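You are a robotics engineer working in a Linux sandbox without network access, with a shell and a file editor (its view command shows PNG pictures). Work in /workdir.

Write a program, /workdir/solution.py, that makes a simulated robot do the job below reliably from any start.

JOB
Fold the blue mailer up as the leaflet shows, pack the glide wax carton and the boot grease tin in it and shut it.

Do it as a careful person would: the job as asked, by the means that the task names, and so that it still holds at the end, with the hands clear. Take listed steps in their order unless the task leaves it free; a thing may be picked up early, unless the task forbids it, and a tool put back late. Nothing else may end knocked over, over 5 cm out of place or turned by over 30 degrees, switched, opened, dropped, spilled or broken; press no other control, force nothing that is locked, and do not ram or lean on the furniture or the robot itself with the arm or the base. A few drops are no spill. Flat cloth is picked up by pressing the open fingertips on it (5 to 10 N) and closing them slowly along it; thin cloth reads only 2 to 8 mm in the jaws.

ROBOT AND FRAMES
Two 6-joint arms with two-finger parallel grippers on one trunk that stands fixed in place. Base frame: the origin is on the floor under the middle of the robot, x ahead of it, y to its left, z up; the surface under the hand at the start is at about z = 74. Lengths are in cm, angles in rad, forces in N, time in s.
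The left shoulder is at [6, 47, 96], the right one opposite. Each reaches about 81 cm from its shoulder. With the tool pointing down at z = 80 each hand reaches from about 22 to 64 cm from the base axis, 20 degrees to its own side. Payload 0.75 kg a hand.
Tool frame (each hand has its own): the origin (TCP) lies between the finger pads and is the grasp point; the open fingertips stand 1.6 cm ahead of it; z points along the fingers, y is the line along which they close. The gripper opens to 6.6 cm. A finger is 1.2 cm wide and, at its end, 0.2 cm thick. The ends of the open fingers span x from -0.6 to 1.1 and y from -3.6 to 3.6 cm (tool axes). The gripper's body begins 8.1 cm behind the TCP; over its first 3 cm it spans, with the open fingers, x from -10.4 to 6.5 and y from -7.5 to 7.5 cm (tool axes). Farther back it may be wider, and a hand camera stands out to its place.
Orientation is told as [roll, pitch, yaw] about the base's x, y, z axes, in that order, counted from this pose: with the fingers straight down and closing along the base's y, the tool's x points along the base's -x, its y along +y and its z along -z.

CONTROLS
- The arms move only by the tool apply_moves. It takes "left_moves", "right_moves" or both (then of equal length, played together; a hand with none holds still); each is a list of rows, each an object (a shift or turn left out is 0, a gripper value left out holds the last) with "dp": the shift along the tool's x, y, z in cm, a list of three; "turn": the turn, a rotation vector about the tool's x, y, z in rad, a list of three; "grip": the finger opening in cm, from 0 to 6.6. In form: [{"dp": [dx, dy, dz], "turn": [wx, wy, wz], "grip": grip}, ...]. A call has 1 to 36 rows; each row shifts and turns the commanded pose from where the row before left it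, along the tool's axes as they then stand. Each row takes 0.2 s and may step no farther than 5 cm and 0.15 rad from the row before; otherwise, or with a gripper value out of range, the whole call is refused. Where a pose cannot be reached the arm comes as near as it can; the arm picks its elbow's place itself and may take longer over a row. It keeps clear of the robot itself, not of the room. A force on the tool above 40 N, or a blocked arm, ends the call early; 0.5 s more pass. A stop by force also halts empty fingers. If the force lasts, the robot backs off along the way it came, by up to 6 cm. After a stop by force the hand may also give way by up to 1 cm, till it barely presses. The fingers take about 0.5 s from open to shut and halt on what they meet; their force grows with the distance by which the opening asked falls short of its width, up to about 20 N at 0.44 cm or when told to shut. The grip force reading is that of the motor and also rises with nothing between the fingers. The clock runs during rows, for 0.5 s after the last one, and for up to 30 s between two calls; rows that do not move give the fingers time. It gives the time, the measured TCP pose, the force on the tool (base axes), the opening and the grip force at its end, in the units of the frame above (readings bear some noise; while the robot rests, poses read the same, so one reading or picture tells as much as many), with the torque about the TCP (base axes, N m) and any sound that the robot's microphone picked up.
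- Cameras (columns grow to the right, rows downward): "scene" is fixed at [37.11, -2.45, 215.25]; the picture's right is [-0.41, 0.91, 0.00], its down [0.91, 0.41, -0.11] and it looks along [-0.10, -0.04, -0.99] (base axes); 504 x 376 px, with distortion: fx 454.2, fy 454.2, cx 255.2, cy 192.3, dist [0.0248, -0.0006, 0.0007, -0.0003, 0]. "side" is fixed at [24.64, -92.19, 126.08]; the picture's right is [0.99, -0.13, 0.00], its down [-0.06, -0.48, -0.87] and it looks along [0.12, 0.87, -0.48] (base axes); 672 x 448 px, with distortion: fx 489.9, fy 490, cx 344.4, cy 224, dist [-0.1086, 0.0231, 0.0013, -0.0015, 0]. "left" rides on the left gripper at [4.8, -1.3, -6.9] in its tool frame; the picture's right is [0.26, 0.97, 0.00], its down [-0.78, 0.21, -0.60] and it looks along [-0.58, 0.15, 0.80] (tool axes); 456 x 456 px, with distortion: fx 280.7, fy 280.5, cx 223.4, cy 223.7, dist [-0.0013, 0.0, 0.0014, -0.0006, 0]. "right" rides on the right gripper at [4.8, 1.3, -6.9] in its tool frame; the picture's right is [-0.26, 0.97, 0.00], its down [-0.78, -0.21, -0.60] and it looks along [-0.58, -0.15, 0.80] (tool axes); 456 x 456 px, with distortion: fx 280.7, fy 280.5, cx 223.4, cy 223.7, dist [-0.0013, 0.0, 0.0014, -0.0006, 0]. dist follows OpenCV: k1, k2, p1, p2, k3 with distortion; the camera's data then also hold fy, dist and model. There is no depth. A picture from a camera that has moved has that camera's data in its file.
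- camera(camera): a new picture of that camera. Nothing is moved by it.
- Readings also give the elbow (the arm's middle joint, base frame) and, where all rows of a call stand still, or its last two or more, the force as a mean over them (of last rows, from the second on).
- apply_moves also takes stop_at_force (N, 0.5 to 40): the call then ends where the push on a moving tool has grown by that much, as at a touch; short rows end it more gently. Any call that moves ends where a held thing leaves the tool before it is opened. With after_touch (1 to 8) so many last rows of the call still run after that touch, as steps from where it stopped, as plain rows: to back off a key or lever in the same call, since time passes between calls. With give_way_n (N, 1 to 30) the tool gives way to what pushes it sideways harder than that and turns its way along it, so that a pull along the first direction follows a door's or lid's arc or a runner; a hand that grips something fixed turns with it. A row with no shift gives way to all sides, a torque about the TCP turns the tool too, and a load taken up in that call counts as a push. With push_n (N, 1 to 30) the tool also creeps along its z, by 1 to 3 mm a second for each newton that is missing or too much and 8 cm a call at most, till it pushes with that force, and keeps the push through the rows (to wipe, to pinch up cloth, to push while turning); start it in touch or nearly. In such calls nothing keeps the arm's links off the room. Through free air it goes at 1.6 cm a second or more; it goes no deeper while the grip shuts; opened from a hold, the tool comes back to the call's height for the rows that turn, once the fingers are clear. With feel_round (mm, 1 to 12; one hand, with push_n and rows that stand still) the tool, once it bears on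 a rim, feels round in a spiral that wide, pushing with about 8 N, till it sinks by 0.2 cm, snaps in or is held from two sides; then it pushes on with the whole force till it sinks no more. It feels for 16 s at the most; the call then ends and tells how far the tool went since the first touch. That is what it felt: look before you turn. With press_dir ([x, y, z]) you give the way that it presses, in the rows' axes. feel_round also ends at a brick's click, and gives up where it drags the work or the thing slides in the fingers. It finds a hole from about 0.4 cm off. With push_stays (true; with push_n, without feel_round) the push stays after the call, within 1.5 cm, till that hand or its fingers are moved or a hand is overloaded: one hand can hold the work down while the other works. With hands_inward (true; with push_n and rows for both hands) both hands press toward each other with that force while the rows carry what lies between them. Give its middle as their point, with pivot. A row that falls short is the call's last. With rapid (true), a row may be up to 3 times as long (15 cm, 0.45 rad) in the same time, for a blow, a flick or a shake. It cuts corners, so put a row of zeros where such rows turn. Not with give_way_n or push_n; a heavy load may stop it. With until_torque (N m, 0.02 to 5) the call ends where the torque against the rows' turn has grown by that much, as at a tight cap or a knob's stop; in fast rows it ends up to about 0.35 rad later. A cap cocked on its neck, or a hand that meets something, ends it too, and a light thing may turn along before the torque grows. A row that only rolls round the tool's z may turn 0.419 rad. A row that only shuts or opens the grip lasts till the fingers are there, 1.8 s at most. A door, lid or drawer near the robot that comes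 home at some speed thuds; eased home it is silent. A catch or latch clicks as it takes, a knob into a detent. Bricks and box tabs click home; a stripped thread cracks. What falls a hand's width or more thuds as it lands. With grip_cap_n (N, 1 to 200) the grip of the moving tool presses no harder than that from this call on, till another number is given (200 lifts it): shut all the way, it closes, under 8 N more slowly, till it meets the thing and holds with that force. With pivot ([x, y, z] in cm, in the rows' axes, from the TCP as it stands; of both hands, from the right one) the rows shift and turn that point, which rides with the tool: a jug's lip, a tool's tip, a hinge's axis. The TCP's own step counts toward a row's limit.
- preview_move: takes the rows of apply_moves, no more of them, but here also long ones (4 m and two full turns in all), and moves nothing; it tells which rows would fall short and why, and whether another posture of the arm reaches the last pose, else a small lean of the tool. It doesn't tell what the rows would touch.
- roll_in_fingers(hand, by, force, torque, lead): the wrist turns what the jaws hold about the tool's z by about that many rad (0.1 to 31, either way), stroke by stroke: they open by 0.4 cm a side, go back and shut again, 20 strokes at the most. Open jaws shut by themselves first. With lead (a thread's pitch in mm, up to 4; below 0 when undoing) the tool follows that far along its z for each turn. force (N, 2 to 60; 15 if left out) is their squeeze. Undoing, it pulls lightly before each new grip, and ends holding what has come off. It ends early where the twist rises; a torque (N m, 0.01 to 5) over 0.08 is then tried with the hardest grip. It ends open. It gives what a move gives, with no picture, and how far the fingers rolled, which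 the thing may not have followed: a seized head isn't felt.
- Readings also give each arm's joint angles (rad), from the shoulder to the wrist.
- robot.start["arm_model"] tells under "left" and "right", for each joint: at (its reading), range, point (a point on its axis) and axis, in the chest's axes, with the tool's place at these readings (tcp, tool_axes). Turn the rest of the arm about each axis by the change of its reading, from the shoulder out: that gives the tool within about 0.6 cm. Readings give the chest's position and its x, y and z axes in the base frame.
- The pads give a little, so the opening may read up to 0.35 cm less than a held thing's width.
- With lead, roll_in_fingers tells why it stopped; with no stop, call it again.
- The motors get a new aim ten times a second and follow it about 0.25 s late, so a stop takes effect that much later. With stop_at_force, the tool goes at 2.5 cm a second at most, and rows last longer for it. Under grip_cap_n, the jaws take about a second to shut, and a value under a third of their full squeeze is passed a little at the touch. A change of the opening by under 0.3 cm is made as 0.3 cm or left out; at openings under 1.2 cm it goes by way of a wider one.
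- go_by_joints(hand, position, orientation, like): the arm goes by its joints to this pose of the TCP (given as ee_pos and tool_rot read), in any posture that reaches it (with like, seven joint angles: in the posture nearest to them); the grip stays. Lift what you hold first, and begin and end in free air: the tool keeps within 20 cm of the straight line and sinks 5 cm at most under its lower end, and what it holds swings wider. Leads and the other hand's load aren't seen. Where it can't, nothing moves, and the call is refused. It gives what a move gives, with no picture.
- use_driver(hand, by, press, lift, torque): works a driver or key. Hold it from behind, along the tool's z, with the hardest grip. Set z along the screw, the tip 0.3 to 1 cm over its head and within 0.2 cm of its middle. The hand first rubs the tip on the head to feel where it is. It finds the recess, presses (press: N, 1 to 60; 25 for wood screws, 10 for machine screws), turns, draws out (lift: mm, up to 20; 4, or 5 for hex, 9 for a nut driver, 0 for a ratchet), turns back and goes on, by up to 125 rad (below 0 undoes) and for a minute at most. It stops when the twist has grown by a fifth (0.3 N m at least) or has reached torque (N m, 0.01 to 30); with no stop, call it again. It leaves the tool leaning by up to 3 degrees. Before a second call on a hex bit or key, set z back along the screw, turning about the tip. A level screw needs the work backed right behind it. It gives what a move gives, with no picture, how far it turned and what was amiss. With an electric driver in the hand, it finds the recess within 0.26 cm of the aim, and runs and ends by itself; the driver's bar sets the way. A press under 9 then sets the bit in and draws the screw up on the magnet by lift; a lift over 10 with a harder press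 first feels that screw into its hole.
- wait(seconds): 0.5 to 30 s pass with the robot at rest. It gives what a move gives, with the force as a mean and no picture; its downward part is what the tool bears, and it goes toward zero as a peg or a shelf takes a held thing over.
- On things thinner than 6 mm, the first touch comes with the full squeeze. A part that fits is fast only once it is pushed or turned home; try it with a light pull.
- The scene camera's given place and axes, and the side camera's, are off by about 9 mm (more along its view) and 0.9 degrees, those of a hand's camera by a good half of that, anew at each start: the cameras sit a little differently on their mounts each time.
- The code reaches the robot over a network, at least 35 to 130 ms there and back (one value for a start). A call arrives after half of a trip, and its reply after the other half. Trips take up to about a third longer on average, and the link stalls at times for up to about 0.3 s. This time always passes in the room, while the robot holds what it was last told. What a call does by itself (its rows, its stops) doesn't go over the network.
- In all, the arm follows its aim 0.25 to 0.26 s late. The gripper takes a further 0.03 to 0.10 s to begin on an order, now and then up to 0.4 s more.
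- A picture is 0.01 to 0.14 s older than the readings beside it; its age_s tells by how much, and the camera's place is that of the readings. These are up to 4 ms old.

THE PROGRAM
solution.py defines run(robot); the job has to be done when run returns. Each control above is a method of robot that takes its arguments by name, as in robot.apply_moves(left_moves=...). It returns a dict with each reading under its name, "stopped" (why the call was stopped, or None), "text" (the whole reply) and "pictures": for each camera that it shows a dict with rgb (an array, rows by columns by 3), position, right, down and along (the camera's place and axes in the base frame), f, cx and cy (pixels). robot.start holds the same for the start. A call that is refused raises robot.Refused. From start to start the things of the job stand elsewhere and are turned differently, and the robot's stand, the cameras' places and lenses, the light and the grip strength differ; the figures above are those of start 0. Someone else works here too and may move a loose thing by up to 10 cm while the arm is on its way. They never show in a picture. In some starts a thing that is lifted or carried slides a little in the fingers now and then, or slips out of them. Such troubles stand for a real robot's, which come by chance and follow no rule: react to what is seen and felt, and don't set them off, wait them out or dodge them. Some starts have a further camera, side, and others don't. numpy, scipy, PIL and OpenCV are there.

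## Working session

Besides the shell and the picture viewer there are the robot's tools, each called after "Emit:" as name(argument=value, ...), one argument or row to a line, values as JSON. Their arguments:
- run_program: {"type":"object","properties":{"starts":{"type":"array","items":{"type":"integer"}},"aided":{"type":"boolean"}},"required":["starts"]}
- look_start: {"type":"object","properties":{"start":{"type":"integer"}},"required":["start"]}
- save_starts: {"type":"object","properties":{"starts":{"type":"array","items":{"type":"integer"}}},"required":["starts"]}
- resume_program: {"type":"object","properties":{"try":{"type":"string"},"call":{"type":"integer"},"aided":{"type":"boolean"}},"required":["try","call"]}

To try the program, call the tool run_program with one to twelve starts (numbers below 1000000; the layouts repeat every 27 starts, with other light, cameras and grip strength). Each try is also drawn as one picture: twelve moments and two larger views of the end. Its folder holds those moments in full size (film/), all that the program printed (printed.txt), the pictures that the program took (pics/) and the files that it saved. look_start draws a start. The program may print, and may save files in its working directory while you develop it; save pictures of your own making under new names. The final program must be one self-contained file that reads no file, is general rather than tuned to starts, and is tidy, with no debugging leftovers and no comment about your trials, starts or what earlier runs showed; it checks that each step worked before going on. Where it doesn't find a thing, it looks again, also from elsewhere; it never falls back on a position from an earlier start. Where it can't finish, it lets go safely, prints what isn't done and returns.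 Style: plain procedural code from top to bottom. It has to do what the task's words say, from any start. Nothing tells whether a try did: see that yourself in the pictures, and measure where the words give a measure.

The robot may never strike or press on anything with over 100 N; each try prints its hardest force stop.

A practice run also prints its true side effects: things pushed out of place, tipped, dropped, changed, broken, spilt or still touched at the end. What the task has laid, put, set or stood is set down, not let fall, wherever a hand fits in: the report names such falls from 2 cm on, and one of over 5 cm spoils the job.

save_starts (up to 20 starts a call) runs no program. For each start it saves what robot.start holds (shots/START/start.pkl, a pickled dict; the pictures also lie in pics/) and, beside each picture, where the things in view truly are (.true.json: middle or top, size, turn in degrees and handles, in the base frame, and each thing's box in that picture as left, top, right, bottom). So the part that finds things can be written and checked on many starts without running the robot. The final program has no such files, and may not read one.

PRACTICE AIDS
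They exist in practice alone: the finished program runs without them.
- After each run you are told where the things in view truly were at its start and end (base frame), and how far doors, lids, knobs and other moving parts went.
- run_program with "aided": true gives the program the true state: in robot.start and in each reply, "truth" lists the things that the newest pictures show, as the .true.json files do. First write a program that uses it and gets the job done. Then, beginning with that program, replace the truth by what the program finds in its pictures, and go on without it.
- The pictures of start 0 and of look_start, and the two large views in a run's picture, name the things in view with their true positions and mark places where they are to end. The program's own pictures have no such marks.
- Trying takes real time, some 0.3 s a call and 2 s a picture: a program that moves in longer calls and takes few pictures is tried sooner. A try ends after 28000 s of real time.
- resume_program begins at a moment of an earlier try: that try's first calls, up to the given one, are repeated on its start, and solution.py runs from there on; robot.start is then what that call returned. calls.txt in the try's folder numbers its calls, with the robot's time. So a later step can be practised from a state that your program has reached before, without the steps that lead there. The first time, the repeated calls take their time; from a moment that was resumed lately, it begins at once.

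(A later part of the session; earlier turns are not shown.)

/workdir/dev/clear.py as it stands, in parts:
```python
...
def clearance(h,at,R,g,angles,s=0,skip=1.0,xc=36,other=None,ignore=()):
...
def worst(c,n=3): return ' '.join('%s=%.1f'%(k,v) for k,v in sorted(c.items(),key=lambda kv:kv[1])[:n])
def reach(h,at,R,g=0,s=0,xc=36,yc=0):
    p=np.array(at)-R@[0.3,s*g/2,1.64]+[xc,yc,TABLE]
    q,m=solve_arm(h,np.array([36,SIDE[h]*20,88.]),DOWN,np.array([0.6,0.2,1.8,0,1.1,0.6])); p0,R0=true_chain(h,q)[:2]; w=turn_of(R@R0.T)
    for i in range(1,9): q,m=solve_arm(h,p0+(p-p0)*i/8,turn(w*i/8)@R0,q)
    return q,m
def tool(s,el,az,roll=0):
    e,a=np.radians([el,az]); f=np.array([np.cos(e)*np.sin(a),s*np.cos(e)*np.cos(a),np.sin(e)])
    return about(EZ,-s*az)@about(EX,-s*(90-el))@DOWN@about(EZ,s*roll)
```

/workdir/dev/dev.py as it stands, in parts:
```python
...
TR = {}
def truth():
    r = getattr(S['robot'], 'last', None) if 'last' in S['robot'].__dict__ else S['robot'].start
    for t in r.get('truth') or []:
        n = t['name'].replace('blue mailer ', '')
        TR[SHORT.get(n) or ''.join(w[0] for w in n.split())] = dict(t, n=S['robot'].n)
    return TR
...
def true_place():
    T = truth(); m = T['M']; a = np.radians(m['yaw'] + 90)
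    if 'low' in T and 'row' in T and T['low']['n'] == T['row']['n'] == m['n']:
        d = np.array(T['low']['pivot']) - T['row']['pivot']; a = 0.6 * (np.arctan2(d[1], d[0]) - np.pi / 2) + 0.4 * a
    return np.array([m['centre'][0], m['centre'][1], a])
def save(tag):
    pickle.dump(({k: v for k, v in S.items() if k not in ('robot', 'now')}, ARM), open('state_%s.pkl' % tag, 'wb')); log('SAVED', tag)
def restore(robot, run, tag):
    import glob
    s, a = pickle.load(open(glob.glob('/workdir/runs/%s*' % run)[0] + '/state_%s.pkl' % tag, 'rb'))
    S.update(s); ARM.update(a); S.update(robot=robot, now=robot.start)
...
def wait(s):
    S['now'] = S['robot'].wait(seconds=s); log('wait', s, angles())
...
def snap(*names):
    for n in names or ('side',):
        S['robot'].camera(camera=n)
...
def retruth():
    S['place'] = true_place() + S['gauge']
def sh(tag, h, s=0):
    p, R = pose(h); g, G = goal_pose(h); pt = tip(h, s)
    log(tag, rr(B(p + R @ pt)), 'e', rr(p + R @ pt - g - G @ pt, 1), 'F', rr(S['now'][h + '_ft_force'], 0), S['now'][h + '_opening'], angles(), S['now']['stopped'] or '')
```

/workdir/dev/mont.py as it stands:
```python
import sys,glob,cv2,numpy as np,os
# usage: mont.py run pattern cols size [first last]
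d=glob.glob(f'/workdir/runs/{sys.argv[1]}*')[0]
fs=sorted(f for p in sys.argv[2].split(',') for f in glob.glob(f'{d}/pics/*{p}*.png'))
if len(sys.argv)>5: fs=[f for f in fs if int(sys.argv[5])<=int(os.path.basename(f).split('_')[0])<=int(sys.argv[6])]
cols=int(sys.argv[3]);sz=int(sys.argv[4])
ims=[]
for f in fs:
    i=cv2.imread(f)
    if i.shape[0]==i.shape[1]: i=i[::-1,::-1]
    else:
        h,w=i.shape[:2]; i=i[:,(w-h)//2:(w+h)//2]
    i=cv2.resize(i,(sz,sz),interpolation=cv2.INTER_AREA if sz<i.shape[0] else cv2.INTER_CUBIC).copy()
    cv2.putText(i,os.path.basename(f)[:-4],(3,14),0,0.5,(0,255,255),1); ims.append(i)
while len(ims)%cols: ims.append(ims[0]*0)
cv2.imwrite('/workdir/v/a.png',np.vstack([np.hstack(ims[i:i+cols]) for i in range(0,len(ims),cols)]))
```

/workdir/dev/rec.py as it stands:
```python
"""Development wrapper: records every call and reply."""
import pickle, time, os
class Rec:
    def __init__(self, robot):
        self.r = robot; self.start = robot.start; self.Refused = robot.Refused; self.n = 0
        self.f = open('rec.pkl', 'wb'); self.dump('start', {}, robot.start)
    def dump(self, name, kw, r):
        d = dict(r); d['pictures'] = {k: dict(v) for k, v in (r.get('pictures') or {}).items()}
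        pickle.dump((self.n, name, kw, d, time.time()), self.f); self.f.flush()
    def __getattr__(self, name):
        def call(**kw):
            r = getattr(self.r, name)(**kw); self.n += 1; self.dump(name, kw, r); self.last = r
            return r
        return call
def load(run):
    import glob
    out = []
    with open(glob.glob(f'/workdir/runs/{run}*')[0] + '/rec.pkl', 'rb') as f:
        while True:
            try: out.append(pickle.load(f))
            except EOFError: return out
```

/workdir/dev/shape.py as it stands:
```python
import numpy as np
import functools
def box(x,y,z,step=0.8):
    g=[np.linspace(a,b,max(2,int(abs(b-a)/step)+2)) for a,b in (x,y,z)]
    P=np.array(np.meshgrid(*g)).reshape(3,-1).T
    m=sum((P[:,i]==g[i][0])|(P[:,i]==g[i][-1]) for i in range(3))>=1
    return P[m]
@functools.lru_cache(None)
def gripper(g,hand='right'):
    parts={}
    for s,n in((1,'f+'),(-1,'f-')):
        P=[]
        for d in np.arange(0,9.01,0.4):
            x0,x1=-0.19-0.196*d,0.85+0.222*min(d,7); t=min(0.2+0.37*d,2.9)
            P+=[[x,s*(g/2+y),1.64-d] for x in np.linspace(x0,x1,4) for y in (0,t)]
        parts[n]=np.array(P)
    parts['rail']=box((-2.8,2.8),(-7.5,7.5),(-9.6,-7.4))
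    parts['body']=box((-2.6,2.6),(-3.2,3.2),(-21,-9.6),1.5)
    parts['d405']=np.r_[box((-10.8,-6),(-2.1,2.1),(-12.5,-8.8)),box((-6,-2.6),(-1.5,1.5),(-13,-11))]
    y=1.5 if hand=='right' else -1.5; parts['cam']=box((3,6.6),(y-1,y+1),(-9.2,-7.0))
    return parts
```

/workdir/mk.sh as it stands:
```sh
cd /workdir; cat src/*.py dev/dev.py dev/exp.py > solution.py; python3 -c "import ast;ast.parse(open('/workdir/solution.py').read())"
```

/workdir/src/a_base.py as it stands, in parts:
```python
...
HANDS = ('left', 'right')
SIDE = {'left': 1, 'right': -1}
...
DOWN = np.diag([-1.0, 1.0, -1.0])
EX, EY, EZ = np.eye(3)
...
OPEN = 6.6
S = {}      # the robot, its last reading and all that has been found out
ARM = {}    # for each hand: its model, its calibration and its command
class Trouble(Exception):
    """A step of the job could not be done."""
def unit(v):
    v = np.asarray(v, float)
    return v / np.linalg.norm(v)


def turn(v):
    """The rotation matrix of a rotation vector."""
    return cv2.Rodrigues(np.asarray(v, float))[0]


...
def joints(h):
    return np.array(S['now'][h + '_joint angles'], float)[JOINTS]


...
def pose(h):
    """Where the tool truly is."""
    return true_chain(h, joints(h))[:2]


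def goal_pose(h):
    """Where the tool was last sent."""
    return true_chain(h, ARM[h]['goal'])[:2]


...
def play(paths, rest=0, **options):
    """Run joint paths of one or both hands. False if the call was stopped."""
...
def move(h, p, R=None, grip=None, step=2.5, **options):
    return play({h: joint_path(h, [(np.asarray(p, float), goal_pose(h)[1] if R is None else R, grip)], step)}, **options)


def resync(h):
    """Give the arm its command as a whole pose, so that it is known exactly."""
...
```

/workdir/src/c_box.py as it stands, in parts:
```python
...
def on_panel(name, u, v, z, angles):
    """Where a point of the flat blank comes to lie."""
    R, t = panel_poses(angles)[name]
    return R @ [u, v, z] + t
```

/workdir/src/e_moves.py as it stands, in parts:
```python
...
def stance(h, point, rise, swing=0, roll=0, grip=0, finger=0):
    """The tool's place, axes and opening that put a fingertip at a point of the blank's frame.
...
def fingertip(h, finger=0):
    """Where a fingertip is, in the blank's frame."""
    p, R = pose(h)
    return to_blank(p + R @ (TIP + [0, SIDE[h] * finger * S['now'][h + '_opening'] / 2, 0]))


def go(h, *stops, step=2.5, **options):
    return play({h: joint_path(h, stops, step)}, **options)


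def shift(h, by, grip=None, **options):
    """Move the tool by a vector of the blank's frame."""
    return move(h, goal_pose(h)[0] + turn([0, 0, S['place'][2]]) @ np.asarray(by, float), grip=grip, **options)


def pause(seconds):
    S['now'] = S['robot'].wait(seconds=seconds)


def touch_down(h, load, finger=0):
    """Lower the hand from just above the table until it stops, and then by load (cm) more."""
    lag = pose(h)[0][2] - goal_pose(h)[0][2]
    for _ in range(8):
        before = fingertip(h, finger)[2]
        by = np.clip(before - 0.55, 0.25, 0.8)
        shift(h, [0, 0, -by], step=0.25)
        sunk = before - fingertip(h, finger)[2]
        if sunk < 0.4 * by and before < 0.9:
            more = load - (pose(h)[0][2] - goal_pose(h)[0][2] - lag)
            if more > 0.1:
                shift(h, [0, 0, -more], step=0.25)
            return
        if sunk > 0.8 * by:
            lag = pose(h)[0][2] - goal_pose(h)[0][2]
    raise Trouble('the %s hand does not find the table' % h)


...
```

View /workdir/v/a.png

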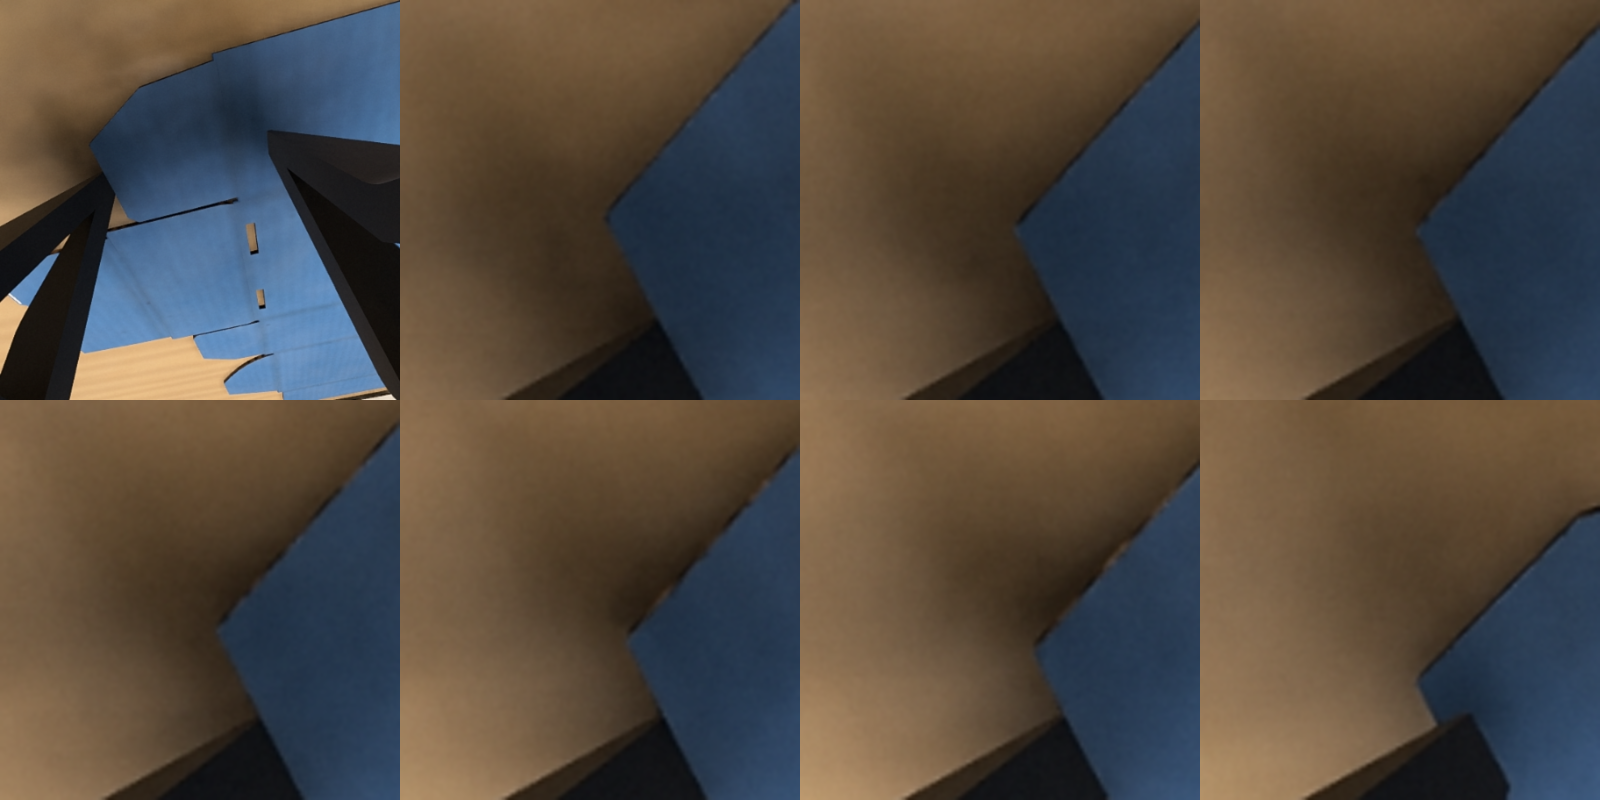

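```bash
cd /workdir; cat > dev/c1.py <<'EOF'
exec(open('/workdir/dev/clear.py').read())
def wp(e,s,a,r,v): return on_panel('back' if e>0 else 'front', e*(5.65+r), s*v, -0.2, {'back':a,'front':a})
for e,other in((-1,{'back':47}),(1,{'front':88})):
    n='back' if e>0 else 'front'
    for a,v,rise,sw in((15,8.5,40,0),(30,8.5,36,5),(50,8.5,30,15),(70,8.5,28,25),(90,8,32,30),(105,7,38,32),(120,6,45,32),(135,5,52,28),(146,5,55,25)):
        A=dict(other,**{n:a}); at=wp(e,-1,a,4.8,v); R=tool(-1,rise,e*sw)
        c=clearance('right',at,R,0,A,skip=1.2); q,m=reach('right',at,R,xc=35)
        print(n,a,worst(c),'| miss %.1f'%m,np.round(q,1))
    for hu,hv,rise,sw in((-3,3,55,0),(-3,5,40,0),(0,7,35,0),(3,7,35,0),(3,5,40,10),(-3,7,35,-15),(-3.5,7.5,30,-10)):
        out=[]
        for a in(60,90,105,120,130,146):
            A=dict(other,**{n:a}); c=clearance('left',[hu,hv,0.3],tool(1,rise,sw),0,A,skip=1.2,ignore=('base',)); out.append(worst(c,1))
        print(' holder',hu,hv,rise,sw,out)
EOF
python3 dev/c1.py
```

```text
front 15 f-/right front ear=-0.4 f+/right front ear=0.0 f+/front=0.3 | miss 0.0 [ 0.8  0.6  2.3  2.3  0.7 -1.3]
front 30 f-/right front ear=-0.8 f+/right front ear=-0.3 f+/front=0.1 | miss 0.0 [ 0.8  0.6  2.3  2.5  0.8 -1.4]
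front 50 f-/right front ear=-1.2 f+/right front ear=-0.9 f+/front=-0.0 | miss 0.0 [ 0.9  0.6  2.4  2.8  0.9 -1.5]
front 70 f+/right front ear=-0.5 f-/right front ear=-0.2 f+/front=0.1 | miss 1.3 [ 1.   0.6  2.4  3.   0.9 -1.5]
front 90 f+/front=-0.1 f+/right front ear=-0.1 f-/right front ear=0.1 | miss 3.5 [ 1.   0.5  2.4  3.   0.8 -1.5]
front 105 f+/front=0.2 f-/front=0.3 f-/right front ear=0.5 | miss 4.3 [ 1.   0.5  2.3  3.   0.5 -1.5]
front 120 f-/front=0.5 f+/front=0.5 f-/right front ear=1.1 | miss 3.5 [ 1.   0.5  2.2  3.   0.3 -1.5]
front 135 f-/front=0.5 f+/front=0.7 f-/right front ear=1.8 | miss 0.0 [ 0.9  0.5  2.   2.4  0.1 -0.8]
front 146 f-/front=0.6 f+/front=0.8 f-/right front ear=2.0 | miss 0.0 [0.9 0.5 2.  1.4 0.1 0.1]
 holder -3 3 55 0 ['f+/table=0.9', 'rail/left front ear=0.0', 'f+/front=-1.3', 'f+/front=-2.7', 'f+/front=-2.2', 'f+/front=-1.4']
 holder -3 5 40 0 ['rail/left inner=0.1', 'cam/left front ear=-0.0', 'f+/left front ear=-1.1', 'f-/front=-2.6', 'f+/left front ear=-2.2', 'f+/front=-1.7']
 holder 0 7 35 0 ['rail/left inner=-1.0', 'rail/left inner=-1.0', 'rail/left inner=-1.0', 'rail/left inner=-1.0', 'rail/left inner=-1.0', 'f+/left front ear=-1.7']
 holder 3 7 35 0 ['rail/left inner=-1.0', 'rail/left inner=-1.0', 'rail/left inner=-1.0', 'rail/left inner=-1.0', 'rail/left inner=-1.0', 'rail/left inner=-1.0']
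 holder 3 5 40 10 ['d405/left wing=-2.7', 'd405/left wing=-2.7', 'd405/left wing=-2.7', 'd405/left wing=-2.7', 'd405/left wing=-2.7', 'd405/left wing=-2.7']
 holder -3 7 35 -15 ['rail/left inner=-1.0', 'f+/left front ear=-1.6', 'f+/left front ear=-2.5', 'f+/left front ear=-2.4', 'f+/left front ear=-2.1', 'f+/left front ear=-1.4']
 holder -3.5 7.5 30 -10 ['rail/left inner=-2.0', 'rail/left inner=-2.0', 'f-/left front ear=-2.5', 'f+/left front ear=-2.3', 'f+/left front ear=-2.0', 'rail/left inner=-2.0']
back 15 f-/right back ear=-0.4 f+/right back ear=0.1 f+/back=0.3 | miss 0.0 [ 0.5  0.8  1.6  1.5  0.7 -0.6]
back 30 f-/right back ear=-0.8 f+/right back ear=-0.3 f+/back=0.2 | miss 0.0 [ 0.5  0.8  1.6  1.5  0.9 -0.6]
back 50 f-/right back ear=-1.3 f+/right back ear=-0.9 f+/right wing=-0.2 | miss 0.0 [ 0.4  0.9  1.5  1.4  1.1 -0.7]
back 70 rail/right wing=-1.0 f+/right back ear=-0.6 f+/right wing=-0.4 | miss 0.0 [ 0.4  0.9  1.4  1.3  1.2 -0.6]
back 90 f+/back=-0.2 f+/right back ear=-0.1 f+/right wing=-0.0 | miss 0.0 [ 0.5  0.9  1.4  1.2  1.2 -0.6]
back 105 f+/back=0.1 f+/lid=0.2 f-/back=0.2 | miss 0.0 [ 0.5  0.9  1.4  1.1  1.2 -0.5]
back 120 f-/back=0.4 f+/back=0.4 f+/lid=0.4 | miss 0.0 [ 0.6  0.8  1.4  1.   1.1 -0.4]
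back 135 f-/back=0.5 f+/back=0.6 f+/lid=0.7 | miss 0.0 [ 0.7  0.8  1.5  0.9  0.9 -0.3]
back 146 f-/back=0.6 f+/back=0.8 f+/lid=0.9 | miss 0.0 [ 0.7  0.7  1.5  0.9  0.9 -0.2]
 holder -3 3 55 0 ['rail/left front ear=0.1', 'd405/left wing=-2.6', 'd405/left wing=-2.7', 'body/left wing=-2.5', 'rail/lid=-3.7', 'f-/lid=-4.0']
 holder -3 5 40 0 ['cam/left front ear=0.0', 'cam/left front ear=0.0', 'd405/left wing=-0.1', 'rail/left wing=-1.9', 'rail/left wing=-2.8', 'rail/left wing=-2.7']
 holder 0 7 35 0 ['rail/left inner=-1.0', 'rail/left inner=-1.0', 'rail/left wing=-1.0', 'rail/left wing=-2.7', 'rail/left wing=-1.5', 'f-/left wing=-1.5']
 holder 3 7 35 0 ['rail/left inner=-1.0', 'rail/left inner=-1.0', 'rail/left wing=-2.7', 'f-/left back ear=-2.5', 'f+/left back ear=-2.6', 'f+/left back ear=-1.8']
 holder 3 5 40 10 ['d405/left wing=-1.2', 'rail/left wing=-1.8', 'f+/left back ear=-2.3', 'f-/back=-2.5', 'f+/back=-2.3', 'f+/back=-1.6']
 holder -3 7 35 -15 ['f+/left front ear=-1.5', 'f+/left front ear=-1.5', 'f+/left front ear=-1.5', 'f+/left front ear=-1.5', 'rail/left wing=-2.7', 'rail/left wing=-2.7']
 holder -3.5 7.5 30 -10 ['rail/left inner=-2.0', 'rail/left inner=-2.0', 'rail/left inner=-2.0', 'rail/left inner=-2.0', 'rail/left inner=-2.0', 'rail/left inner=-2.0']
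```

```bash
cd /workdir; python3 - <<'EOF'
s=open('src/e_moves.py').read()
i=s.index('def touch_down')
s=s[:i]+'''def touch_down(h, finger=0):
    """Lower the hand from just above the table until it stops."""
    for _ in range(8):
        before = fingertip(h, finger)[2]
        by = np.clip(before - 0.55, 0.25, 0.8)
        shift(h, [0, 0, -by], step=0.25)
        if before - fingertip(h, finger)[2] < 0.4 * by and before < 0.9:
            return
    raise Trouble('the %s hand does not find the table' % h)


def bear_down(h, force):
    """Make a hand that touches something press on it, in such a way that the soft arm does not skid."""
    p = goal_pose(h)[0]
    outward = unit((p - ARM[h]['point'][0]) * [1, 1, 0])
    move(h, p - (EZ + 0.85 * outward) * force / 10, step=0.5)


def hold(h, u, v, rise=55, swing=0, roll=0, force=12):
    """Pin the blank to the table with shut fingers."""
    go(h, stance(h, [u, v + SIDE[h] * 2, 9], rise, swing, roll), stance(h, [u, v, 1.2], rise, swing, roll))
    touch_down(h)
    bear_down(h, force - 2)


def let_go(h, height=8):
    """Take the pressure off a hand that pins the blank, and lift it."""
    move(h, pose(h)[0], step=0.5)
    shift(h, [0, SIDE[h] * height / 4, height])


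def swing_force(h, force):
    """Make the arm push inward about its first joint, the softest, with about this many N."""
    lever = np.linalg.norm((pose(h)[0] - ARM[h]['point'][0])[:2]) / 100
    ARM[h]['trim'][0] = force * lever / 82


def lift_edge(h, u, v, length, angle, rise=85, force=12):
    """Push a fingertip against a flat panel's outer edge at (u, v) and drag the edge up."""
    s = SIDE[h]
    go(h, stance(h, [u, s * (v + 1.5), 5], rise, grip=OPEN, finger=1), stance(h, [u, s * (v + 0.6), 1.0], rise, grip=OPEN, finger=1))
    touch_down(h, 1)
    swing_force(h, force)
    play({h: [(ARM[h]['goal'], OPEN)]})
    shift(h, [0, 0, pose(h)[0][2] - goal_pose(h)[0][2] - 0.05], step=0.04); sh('ease', h, s)
    ARM[h]['goal'][0] = joints(h)[0]
    p, R = goal_pose(h)
    way = [turn([0, 0, S['place'][2]]) @ [0, -s * length * (1 - np.cos(a)), length * np.sin(a)]
           for a in np.radians(np.linspace(0, angle, 9)[1:])]
    go(h, *[(p + d, R, OPEN) for d in way], step=0.15); sh('up', h, s)
    pause(3)
    swing_force(h, 0)
    shift(h, [0, s * 2.5, 0]); sh('off', h, s)
'''
open('src/e_moves.py','w').write(s)
EOF
cat > src/f_steps.py <<'EOF'


# ---------------------------------------------------------------- front and back wall

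END = {'front': -1, 'back': 1}


def wall_stance(h, wall, angle):
    """The hand with its fingertips behind the end of the front or back wall, which stands at angle."""
    e = END[wall]
    v = np.interp(angle, [90, 130], [8.4, 6])
    point = on_panel(wall, e * 10.3, SIDE[h] * v, np.interp(angle, [0, 60, 100, 140], [-0.2, -0.5, -0.5, -0.35]), {wall: angle})
    if wall == 'front':
        return stance(h, point, np.interp(angle, [0, 40, 90, 140], [40, 36, 36, 42]))
    return stance(h, point, np.interp(angle, [0, 50, 90, 140], [40, 30, 32, 45]), np.interp(angle, [0, 70, 100], [0, 27, 32]))


def push_wall(h, wall, first, last):
    go(h, *[wall_stance(h, wall, a) for a in np.linspace(first, last, 2 + int(abs(last - first) / 10))], step=0.7)


def scoop_wall(h, wall):
    """Slide shut fingers under the wall's raised ear, up to the wall."""
    e, s = END[wall], SIDE[h]
    go(h, stance(h, [e * 8.5, s * 17, 3], 42), stance(h, [e * 8.5, s * 15.2, 1.0], 42))
    touch_down(h)
    go(h, stance(h, [e * 8.5, s * 15.0, 0.3], 42), stance(h, [e * 9, s * 12, 0.7], 42), wall_stance(h, wall, 15), step=0.5)
EOF
cat >> dev/dev.py <<'EOF'
NAMES = {'F': 'front', 'B': 'back', 'L': 'lid', 'T': 'flap'}
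for h_ in HANDS: NAMES.update({h_[0] + k: h_ + ' ' + n for k, n in dict(fe='front ear', be='back ear', lw='wing', ow='outer', wt='top', iw='inner').items()})
def measure_true():
    S['now'] = dict(S['now'], **S['robot'].wait(seconds=0.5)); retruth()
    S['angles'] = {NAMES[k]: t['now'] for k, t in TR.items() if k in NAMES}
def begin(robot, run, tag):
    robot = Rec(robot); restore(robot, run, tag); snap('scene'); truth()
    return robot
EOF
cat > dev/exp.py <<'EOF'
def run(robot):
    begin(robot, '010', 'cal')
    S['gauge'] = S['place'] - true_place(); S['gauge'][2] = 0
    for h in HANDS: resync(h)
    h = 'right'; o = 'left'
    move(h, [36, -25, 90], DOWN); snap(h)
    hold(o, 2.5, 1, force=15); sh('hold', o); measure_true()
    lift_edge(h, 8.6, 14.2, 5.2, 34); measure_true(); save('ear')
    scoop_wall(h, 'back'); sh('scoop', h); snap('side')
    push_wall(h, 'back', 15, 50); sh('w50', h); snap('side')
    push_wall(h, 'back', 50, 80); sh('w80', h); snap('side'); pause(8)
    push_wall(h, 'back', 80, 38); shift(h, [1, -8, 2]); sh('rest', h)
    let_go(o); move(h, [30, -25, 90], DOWN); measure_true(); save('back1')
    hold(o, -2.5, 1, force=15); sh('hold', o); measure_true()
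    lift_edge(h, -7.8, 14.2, 5.2, 34); measure_true()
    scoop_wall(h, 'front'); sh('scoop', h); snap('side')
    push_wall(h, 'front', 15, 50); sh('w50', h); snap('side')
    push_wall(h, 'front', 50, 85); sh('w85', h); snap('side')
    push_wall(h, 'front', 85, 35); sh('rest', h); save('front1')
    let_go(o); hold(o, 2.5, 3, swing=-5, force=15); sh('hold', o); measure_true(); snap('side')
    push_wall(h, 'front', 35, 110); sh('w110', h)
    push_wall(h, 'front', 110, 142); sh('w142', h); snap('side'); pause(20); sh('held', h)
    push_wall(h, 'front', 142, 75); shift(h, [-1, -9, 3]); sh('rest', h)
    let_go(o); measure_true(); save('front2'); snap('side')
EOF
sh mk.sh; python3 dev/fake.py 010 34
```

```text
dry run ok
```

Emit:
resume_program(
  try="runs/010_start13",
  call=34,
  aided=true,
)

```text
start 13: the program ran to its end; ended at 196 s after 87 calls; force stops 0; side effects: none; picture: runs/026_start13/film.png
truly, at the start (base frame, cm): blue mailer middle [36.8, 0.3, 74.1], turned -91.0 degrees; glide wax carton middle [48.6, 25.7, 74.9], turned -35.0 degrees; blue mailer inside top [37.2, 0.2, 74.3], turned -91.0 degrees; boot grease tin middle [44.0, -35.3, 74.9], turned -97.0 degrees; blue mailer right wall top middle [36.5, -15.7, 74.1], turned to 0.0 degrees (shut 90.0, open 0.0); blue mailer right outer wall middle [36.6, -12.2, 74.1], turned to -0.0 degrees (shut 90.0, open 0.0); blue mailer right inner wall middle [36.5, -19.2, 74.1], turned to 0.0 degrees (shut 90.0, open 0.0); blue mailer right back ear middle [45.3, -11.4, 74.1], turned to 0.0 degrees (shut 90.0, open 0.0); blue mailer right front ear middle [27.9, -11.1, 74.1], turned to -0.0 degrees (shut 90.0, open 0.0); blue mailer left outer wall middle [37.0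, 12.7, 74.1], turned to -0.0 degrees (shut 90.0, open 0.0); blue mailer left front ear middle [28.3, 11.9, 74.1], turned to -0.0 degrees (shut 90.0, open 0.0); blue mailer right lid wing middle [54.1, -10.6, 74.1], turned to 0.0 degrees (shut 90.0, open 0.0); blue mailer left wall top middle [37.1, 16.2, 74.1], turned to 0.0 degrees (shut 90.0, open 0.0); blue mailer back wall middle [45.6, 0.1, 74.1], turned to -0.0 degrees (shut 90.0, open 0.0); blue mailer left inner wall middle [37.2, 19.7, 74.1], turned to 0.0 degrees (shut 90.0, open 0.0); blue mailer front wall middle [28.0, 0.4, 74.1], turned to 0.0 degrees (shut 90.0, open 0.0)
truly, at the end (base frame, cm): blue mailer middle [38.8, 3.5, 74.1], turned -87.0 degrees; glide wax carton middle [48.6, 25.7, 74.9], turned -35.0 degrees; blue mailer inside top [39.2, 3.5, 74.3], turned -87.0 degrees; boot grease tin middle [44.0, -35.3, 74.9], turned -97.0 degrees; blue mailer right front ear middle [30.7, -7.4, 76.2], turned to 53.9 degrees (shut 90.0, open 0.0); blue mailer right inner wall middle [39.8, -15.9, 74.2], turned to -0.0 degrees (shut 90.0, open 0.0); blue mailer right wall top middle [39.6, -12.5, 74.2], turned to -0.0 degrees (shut 90.0, open 0.0); blue mailer left outer wall middle [38.2, 16.0, 74.2], turned to 0.1 degrees (shut 90.0, open 0.0); blue mailer back wall middle [47.6, 3.9, 74.1], turned to -0.0 degrees (shut 90.0, open 0.0); blue mailer right outer wall middle [39.4, -9.0, 74.2], turned to 0.0 degrees (shut 90.0, open 0.0); blue mailer front wall middle [30.0, 3.1, 74.2], turned to 0.0 degrees (shut 90.0, open 0.0); blue mailer left back ear middle [46.9, 15.4, 74.2], turned to 0.1 degrees (shut 90.0, open 0.0); blue mailer left front ear middle [29.6, 14.5, 74.2], turned to 0.0 degrees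 (shut 90.0, open 0.0); blue mailer left wall top middle [38.0, 19.5, 74.2], turned to 0.0 degrees (shut 90.0, open 0.0); blue mailer left inner wall middle [37.8, 22.9, 74.2], turned to -0.0 degrees (shut 90.0, open 0.0); blue mailer right back ear middle [48.0, -7.3, 75.2], turned to 25.5 degrees (shut 90.0, open 0.0)
truly, parts that move: blue mailer right wall top turns from 90 (shut) to 0 (open) degrees: 0 at the start, 0 to 0 on the way, -0 at the end; blue mailer right outer wall turns from 90 (shut) to 0 (open) degrees: -0 at the start, -0 to 0.1 on the way, 0 at the end; blue mailer right inner wall turns from 90 (shut) to 0 (open) degrees: 0 at the start, 0 to 0 on the way, -0 at the end; blue mailer right back ear turns from 90 (shut) to 0 (open) degrees: 0 at the start, 0 to 66.3 on the way, 25.5 at the end; blue mailer right front ear turns from 90 (shut) to 0 (open) degrees: -0 at the start, -0 to 74.4 on the way, 53.9 at the end; blue mailer left outer wall turns from 90 (shut) to 0 (open) degrees: -0 at the start, -0 to 0.2 on the way, 0.1 at the end; blue mailer left front ear turns from 90 (shut) to 0 (open) degrees: -0 at the start, -0 to 0.1 on the way, 0 at the end; blue mailer right lid wing turns from 90 (shut) to 0 (open) degrees: 0 at the start, 0 to 0.1 on the way, 0.1 at the end
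```

```bash
cd /workdir; cut -c1-200 runs/026*/log.txt; python3 dev/mont.py 026 side 4 400
```

```text
10 hold [2.74,0.83,0.46] e [0.9,-1.1,1.6] F [9,-10,10] 0.0 M[36.8,0.2],-1  
19 ease [8.44,-14.03,0.09] e [-0.2,0.8,0.1] F [14,1,-6] 6.6 M[36.7,0.4],-1  
20 up [7.78,-13.18,2.88] e [-0.2,-0.1,-0] F [4,-9,-1] 6.6 M[36.7,0.5],-1 rbe=33 
22 off [7.87,-16.08,2.47] e [-0.1,-0.5,-0.4] F [12,9,-6] 6.6 M[36.6,0.5],-1 rbe=15 
23 SAVED ear
29 scoop [10.95,-8.87,0.73] e [0.7,-0.5,-0.2] F [-9,-4,4] 0.0 M[37.5,0.9],9 rbe=50 
31 w50 [9.41,-8.87,2.92] e [0.3,-0.5,-0.4] F [-9,-5,4] 0.0 M[37.5,0.9],9 B=1 rbe=66 
33 w80 [6.92,-8.72,3.85] e [-0.2,-0.3,-0.8] F [10,4,-8] 0.0 M[37.5,0.9],9 rbe=63 
37 rest [10.71,-16.55,4.15] e [0,-0.2,-0.4] F [10,4,-9] 0.0 M[37.9,0.9],13 rbe=25 
41 SAVED back1
45 hold [-2.5,0.86,0.44] e [0.6,-1.1,1.5] F [5,-8,9] 0.0 M[37.9,0.9],13 rbe=25 
53 ease [-8.21,-14,0.13] e [-0.6,0.7,0.1] F [3,-4,-4] 6.6 M[37.7,1.1],12 rbe=25 
54 up [-8.68,-12.89,2.93] e [-0.3,0.1,-0] F [4,-7,-2] 6.6 M[37.6,1.2],11 rbe=25 rfe=32 
56 off [-8.55,-15.71,2.88] e [-0.1,-0.2,-0.1] F [8,6,-5] 6.6 M[37.6,1.2],11 rbe=25 rfe=14 
62 scoop [-7.74,-11.22,0.56] e [3,-2.3,-0.4] F [0,-20,10] 0.0 M[38.9,2.9],5 rbe=25 rfe=17 
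64 w50 [-8.91,-8.54,3.12] e [0.2,-0.1,-0.2] F [-1,-1,-8] 0.0 M[38.9,2.9],5 F=2 rbe=25 rfe=60 
66 w85 [-6.51,-8.35,4.78] e [0.2,0.1,0.1] F [-6,-4,5] 0.0 M[38.9,2.9],5 F=2 rbe=25 rfe=74 
68 rest [-9.62,-8.58,2.19] e [0.1,-0.2,-0.2] F [1,0,4] 0.0 M[38.9,2.9],5 rbe=25 rfe=54 
68 SAVED front1
75 hold [2.68,2.65,0.44] e [0.9,-1.2,1.6] F [7,-8,10] 0.0 M[38.9,3.3],3 rbe=25 rfe=47 
78 w110 [-4.33,-7.21,4.71] e [0.3,0,-0] F [-6,-6,4] 0.0 M[38.9,3.3],3 rbe=25 rfe=54 
79 w142 [-2.22,-5.83,3.46] e [0,0.2,0.1] F [-6,-5,4] 0.0 M[38.9,3.3],3 rbe=25 rfe=54 
81 held [-1.96,-5.92,3.25] e [0.3,0.1,-0.2] F [-2,-1,3] 0.0 M[38.9,3.4],3 rbe=25 rfe=54 
83 rest [-8.34,-17.34,7.45] e [0.1,0.1,-0] F [5,4,-7] 0.0 M[38.9,3.4],3 rbe=25 rfe=54 
86 SAVED front2
```

```bash
cd /workdir; cat > src/f_steps.py <<'EOF'


# ---------------------------------------------------------------- front and back wall

END = {'front': -1, 'back': 1}


def under_wall(h, wall, angle, v):
    """The open hand with its lower fingertip under the end of the front or back wall, which stands at angle."""
    point = on_panel(wall, END[wall] * 10.2, SIDE[h] * v, np.interp(angle, [0, 70, 110, 140], [0, -0.5, -0.55, -0.4]), {wall: angle})
    swing = np.interp(angle, [20, 70], [0, 10]) if wall == 'back' else 0
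    return stance(h, point, np.interp(angle, [0, 50], [40, 34]), swing, 0, OPEN, 1)


def behind_wall(h, angle, v=None):
    """The shut hand with its fingertips behind the end of the back wall."""
    v = np.interp(angle, [90, 130], [8, 6]) if v is None else v
    point = on_panel('back', 10.3, SIDE[h] * v, np.interp(angle, [0, 60, 100, 140], [-0.2, -0.5, -0.5, -0.35]), {'back': angle})
    return stance(h, point, np.interp(angle, [0, 50, 90, 140], [40, 30, 32, 45]), np.interp(angle, [0, 70, 100], [0, 27, 32]))


def sweep(first, last):
    return np.linspace(first, last, 2 + int(abs(last - first) / 10))


def scoop_wall(h, wall, angle):
    """Slide the lower finger under the wall's raised ear, up to its crease, and raise the wall."""
    e, s = END[wall], SIDE[h]

    def at(u, v, z):
        return stance(h, [e * u, s * v, z], 42, grip=OPEN, finger=1)
    go(h, at(9.3, 17, 3), at(9.3, 15.2, 0.9))
    go(h, at(9.3, 14.2, 0.5), at(9.8, 9.6, 0.5), step=0.5); sh('root', h, s)
    go(h, under_wall(h, wall, 12, 9.2), step=0.3); sh('12', h, s)
    go(h, *[under_wall(h, wall, a, np.interp(a, [12, 40], [9.2, 7.6])) for a in sweep(12, angle)], step=0.6); sh('top', h, s)
EOF
cat > dev/exp.py <<'EOF'
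def run(robot):
    begin(robot, '026', 'ear')
    h = 'right'; o = 'left'; s = -1
    scoop_wall(h, 'back', 68); snap('side'); pause(8); sh('held', h, s)
    go(h, *[under_wall(h, 'back', a, 7.8) for a in sweep(68, 25)], step=1); shift(h, [1, -8, 0.5]); sh('rest', h)
    let_go(o); move(h, [30, -25, 90], DOWN); measure_true(); save('back1')
    hold(o, -2.5, 1, force=15); sh('hold', o); measure_true()
    lift_edge(h, -7.8, 14.2, 5.2, 28); measure_true()
    scoop_wall(h, 'front', 75); snap('side')
    go(h, *[under_wall(h, 'front', a, 7.6) for a in sweep(75, 26)], step=1); sh('rest', h, s); save('front1')
    let_go(o); hold(o, 2.5, 3, swing=-5, force=15); sh('hold', o); measure_true(); snap('side')
    go(h, *[under_wall(h, 'front', a, 7.2) for a in sweep(26, 100)], step=0.7); sh('w100', h, s)
    go(h, *[under_wall(h, 'front', a, 7) for a in sweep(100, 120)], step=0.7); sh('w120', h, s)
    go(h, *[under_wall(h, 'front', a, 7) for a in sweep(120, 142)], step=0.7); sh('w142', h, s); snap('side'); pause(20); sh('held', h, s)
    go(h, *[under_wall(h, 'front', a, 7) for a in sweep(142, 70)], step=1); shift(h, [-1, -9, 3]); sh('rest', h)
    let_go(o); measure_true(); save('front2'); snap('side')
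EOF
sh mk.sh; python3 dev/fake.py 026 23; grep -n "" runs/026*/calls.txt | sed -n 55,60p | cut -c1-150
```

```text
dry run ok
55:55 72.6 s wait
56:56 73.6 s apply_moves
57:57 74.7 s wait
58:58 77.2 s apply_moves
59:59 78.2 s apply_moves
60:60 79.0 s apply_moves
```

Emit:
resume_program(
  try="runs/026_start13",
  call=57,
  aided=true,
)

```text
start 13: the program ran to its end; ended at 185 s after 55 calls; force stops 0; side effects: none; picture: runs/027_start13/film.png
truly, at the start (base frame, cm): blue mailer middle [36.8, 0.3, 74.1], turned -91.0 degrees; glide wax carton middle [48.6, 25.7, 74.9], turned -35.0 degrees; blue mailer inside top [37.2, 0.2, 74.3], turned -91.0 degrees; boot grease tin middle [44.0, -35.3, 74.9], turned -97.0 degrees; blue mailer right wall top middle [36.5, -15.7, 74.1], turned to 0.0 degrees (shut 90.0, open 0.0); blue mailer right outer wall middle [36.6, -12.2, 74.1], turned to -0.0 degrees (shut 90.0, open 0.0); blue mailer right inner wall middle [36.5, -19.2, 74.1], turned to 0.0 degrees (shut 90.0, open 0.0); blue mailer right back ear middle [45.3, -11.4, 74.1], turned to 0.0 degrees (shut 90.0, open 0.0); blue mailer right front ear middle [27.9, -11.1, 74.1], turned to -0.0 degrees (shut 90.0, open 0.0); blue mailer left outer wall middle [37.0, 12.7, 74.1], turned to -0.0 degrees (shut 90.0, open 0.0); blue mailer left front ear middle [28.3, 11.9, 74.1], turned to -0.0 degrees (shut 90.0, open 0.0); blue mailer right lid wing middle [54.1, -10.6, 74.1], turned to 0.0 degrees (shut 90.0, open 0.0); blue mailer left wall top middle [37.1, 16.2, 74.1], turned to 0.0 degrees (shut 90.0, open 0.0); blue mailer back wall middle [45.6, 0.1, 74.1], turned to -0.0 degrees (shut 90.0, open 0.0); blue mailer left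 inner wall middle [37.2, 19.7, 74.1], turned to 0.0 degrees (shut 90.0, open 0.0); blue mailer front wall middle [28.0, 0.4, 74.1], turned to 0.0 degrees (shut 90.0, open 0.0)
truly, at the end (base frame, cm): blue mailer middle [36.6, 0.9, 75.5], turned -95.0 degrees; glide wax carton middle [48.6, 25.7, 74.9], turned -35.0 degrees; blue mailer inside top [37.0, 0.9, 75.5], turned -95.0 degrees; boot grease tin middle [44.0, -35.3, 74.9], turned -97.0 degrees; blue mailer right front ear middle [27.2, -9.8, 77.5], turned to 0.0 degrees (shut 90.0, open 0.0); blue mailer left outer wall middle [37.6, 13.4, 75.5], turned to 0.0 degrees (shut 90.0, open 0.0); blue mailer left back ear middle [46.0, 11.7, 74.2], turned to 0.0 degrees (shut 90.0, open 0.0); blue mailer back wall middle [45.2, 0.2, 74.2], turned to 13.5 degrees (shut 90.0, open 0.0); blue mailer right wall top middle [35.3, -15.0, 75.5], turned to -0.0 degrees (shut 90.0, open 0.0); blue mailer left wall top middle [37.9, 16.9, 75.5], turned to -0.0 degrees (shut 90.0, open 0.0); blue mailer right outer wall middle [35.6, -11.5, 75.5], turned to 0.0 degrees (shut 90.0, open 0.0); blue mailer right inner wall middle [35.0, -18.4, 75.5], turned to -0.0 degrees (shut 90.0, open 0.0); blue mailer left front ear middle [29.1, 13.1, 77.5], turned to 0.0 degrees (shut 90.0, open 0.0); blue mailer front wall middle [28.1, 1.6, 77.5], turned to 0.0 degrees (shut 90.0, open 0.0); blue mailer left inner wall middle [38.2, 20.3, 75.5], turned to -0.0 degrees (shut 90.0, open 0.0); blue mailer left lid wing middle [54.7, 10.0, 74.2], turned to 0.0 degrees (shut 90.0, open 0.0)
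truly, parts that move: blue mailer right wall top turns from 90 (shut) to 0 (open) degrees: 0 at the start, 0 to 0 on the way, -0 at the end; blue mailer right outer wall turns from 90 (shut) to 0 (open) degrees: -0 at the start, -0 to 0.1 on the way, 0 at the end; blue mailer right inner wall turns from 90 (shut) to 0 (open) degrees: 0 at the start, 0 to 0 on the way, -0 at the end; blue mailer right back ear turns from 90 (shut) to 0 (open) degrees: 0 at the start, 0 to 39.1 on the way, 20.3 at the end; blue mailer right front ear turns from 90 (shut) to 0 (open) degrees: -0 at the start, -0 to 1 on the way, 0 at the end; blue mailer left outer wall turns from 90 (shut) to 0 (open) degrees: -0 at the start, -0 to -0 on the way, 0 at the end; blue mailer left front ear turns from 90 (shut) to 0 (open) degrees: -0 at the start, -0 to -0 on the way, 0 at the end; blue mailer right lid wing turns from 90 (shut) to 0 (open) degrees: 0 at the start, 0 to 0 on the way, 0 at the end
```

```bash
cd /workdir; cut -c1-200 runs/027*/log.txt; python3 dev/mont.py 027 side 3 450
```

```text
3 root [10.09,-9.98,0.34] e [0.3,-0.4,-0.2] F [-9,-7,4] 6.6 M[36.6,0.5],-1 rbe=35 
4 12 [10.39,-9.59,0.37] e [0.2,-0.4,-0.5] F [-5,-4,2] 6.6 M[36.7,0.5],-1 B=1 rbe=37 
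5 top [9.35,-9.44,2.56] e [1.3,-1.9,-1.6] F [14,2,-17] 6.6 M[36.5,0.5],-2 B=32 rbe=39 
7 held [9.32,-9.47,2.76] e [1.3,-1.9,-1.4] F [11,0,-15] 6.6 M[36.5,0.5],-2 B=35 rbe=39 
9 rest [10.92,-14.17,4.5] e [0,-0.4,-0.4] F [9,4,-9] 6.6 M[36.7,0.6],-1 B=15 rbe=20 
13 SAVED back1
18 hold [-2.48,0.76,0.41] e [0.6,-1.2,1.4] F [6,-9,11] 0.0 M[36.7,0.6],-1 B=14 rbe=20 
26 ease [-8.96,-13.98,0.27] e [-1.2,0.8,0.2] F [5,-0,-4] 6.6 M[36.6,0.7],-2 B=14 rbe=20 rfe=1 
27 up [-11.05,-12.12,2.61] e [-2,1.3,0.1] F [1,1,-8] 6.6 M[36.5,0.8],-5 B=14 rbe=20 
29 off [-9.06,-16.26,2.34] e [0,-0.4,-0.2] F [6,8,-5] 6.6 M[36.5,0.8],-5 B=14 rbe=20 
32 root [-9.5,-9.55,0.78] e [0.3,0,0.3] F [-4,-6,4] 6.6 M[36.5,0.8],-5 B=14 rbe=20 
33 12 [-10.22,-9.32,0.86] e [-0.1,-0.1,-0] F [1,2,5] 6.6 M[36.5,0.8],-5 B=14 rbe=20 
34 top [-7.41,-7.57,4.49] e [0,0,0.1] F [0,0,-9] 6.6 M[36.5,0.8],-5 B=14 rbe=20 
36 rest [-9.55,-7.46,1.86] e [0.3,0.1,0] F [-3,-5,6] 6.6 M[36.5,0.8],-5 B=14 rbe=20 
36 SAVED front1
42 hold [2.65,2.92,0.45] e [0.8,-1,1.5] F [9,-9,10] 0.0 M[36.5,0.8],-5 B=14 rbe=20? 
45 w100 [-5.52,-7.04,4.73] e [-0,0.2,-0] F [-6,-4,4] 6.6 M[36.5,0.8],-5 B=14 rbe=20 
46 w120 [-3.74,-6.92,4.48] e [0.2,0.1,0.1] F [-5,-5,4] 6.6 M[36.5,0.8],-5 B=14 rbe=20 
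47 w142 [-2.39,-7.02,3.43] e [-0,-0,0] F [-6,-4,5] 6.6 M[36.5,0.8],-5 B=14 rbe=20 
49 held [-2.26,-6.95,3.39] e [0.1,0,0] F [-2,-2,1] 6.6 M[36.4,0.9],-5 B=14 rbe=20 
51 rest [-8.98,-14.2,9.83] e [-0.2,-0,-0.1] F [4,5,-7] 6.6 M[36.4,0.9],-5 B=14 rbe=20? 
54 SAVED front2
```

View /workdir/v/a.png

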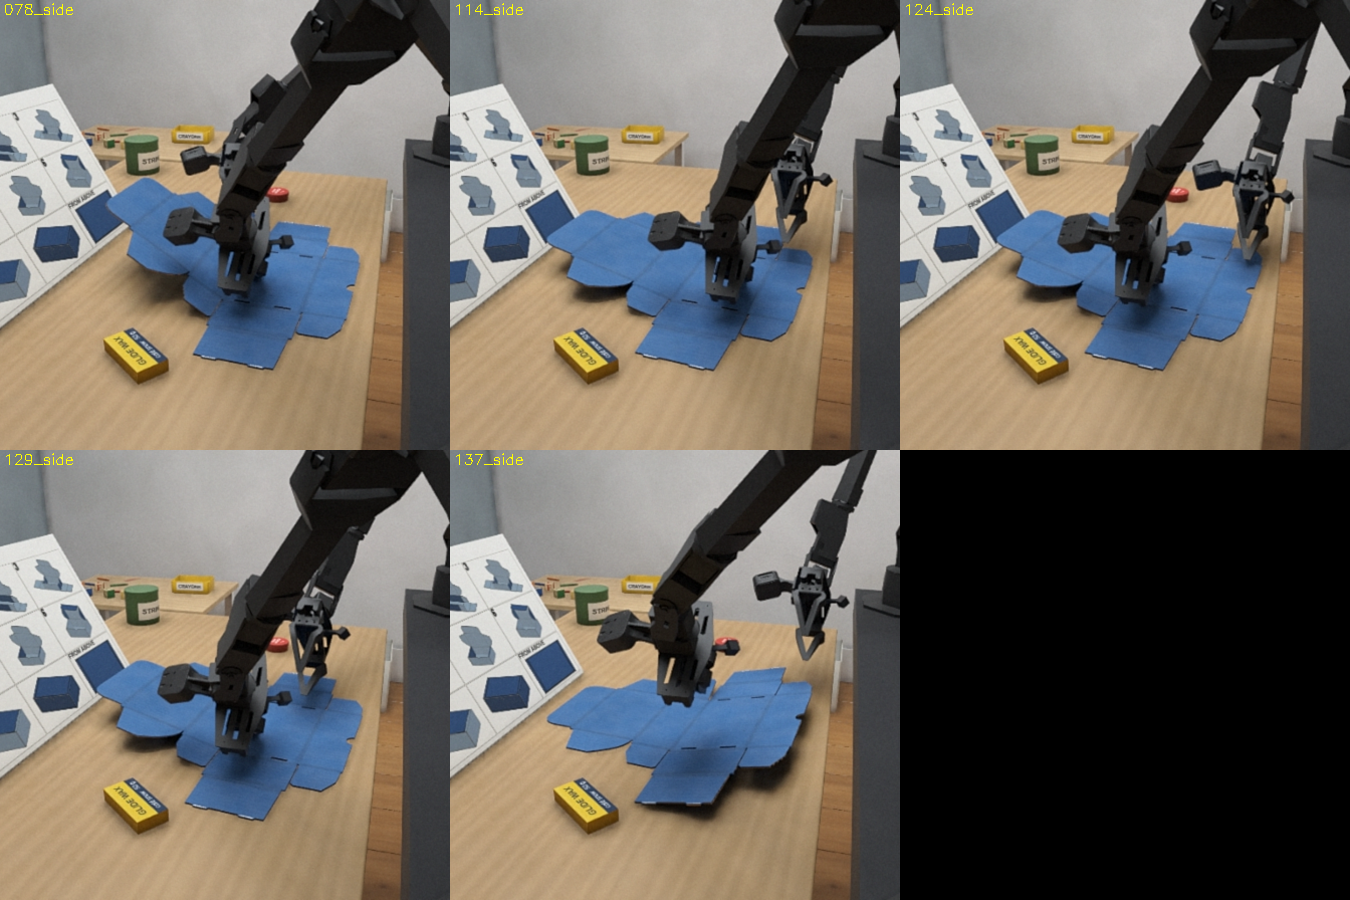

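```bash
cd /workdir; cat > dev/exp.py <<'EOF'
def run(robot):
    begin(robot, '026', 'ear')
    h = 'right'; o = 'left'; s = -1
    let_go(o); hold(o, -1, -1, rise=45, swing=-12, force=25); sh('hold', o); measure_true()
    scoop_wall(h, 'back', 68); pause(5)
    go(h, *[under_wall(h, 'back', a, 8.5) for a in sweep(68, 8)], step=1); shift(h, [0, -7, 0]); sh('rest', h, s); save('back0')
    go(h, behind_wall(h, 12, 14), behind_wall(h, 12, 7), step=1); sh('in', h); snap('side')
    def at(a, r=5.6):
        return stance(h, on_panel('back', 5.65 + r, -7, -0.4, {'back': a}), np.interp(a, [0, 50, 90, 140], [40, 30, 32, 45]), np.interp(a, [0, 70, 100], [0, 27, 32]))
    for a in range(25, 150, 12):
        go(h, at(a), step=0.4); sh('w%d' % a, h)
        if a in (73, 109): snap('side')
        if truth()['B']['now'] > 100 or S['now']['stopped']: break
    sh('holder', o); snap('side')
    go(h, *[at(b) for b in sweep(a, 30)], step=1); sh('rest', h)
EOF
sh mk.sh; python3 dev/fake.py 026 23
```

```text
dry run ok
```

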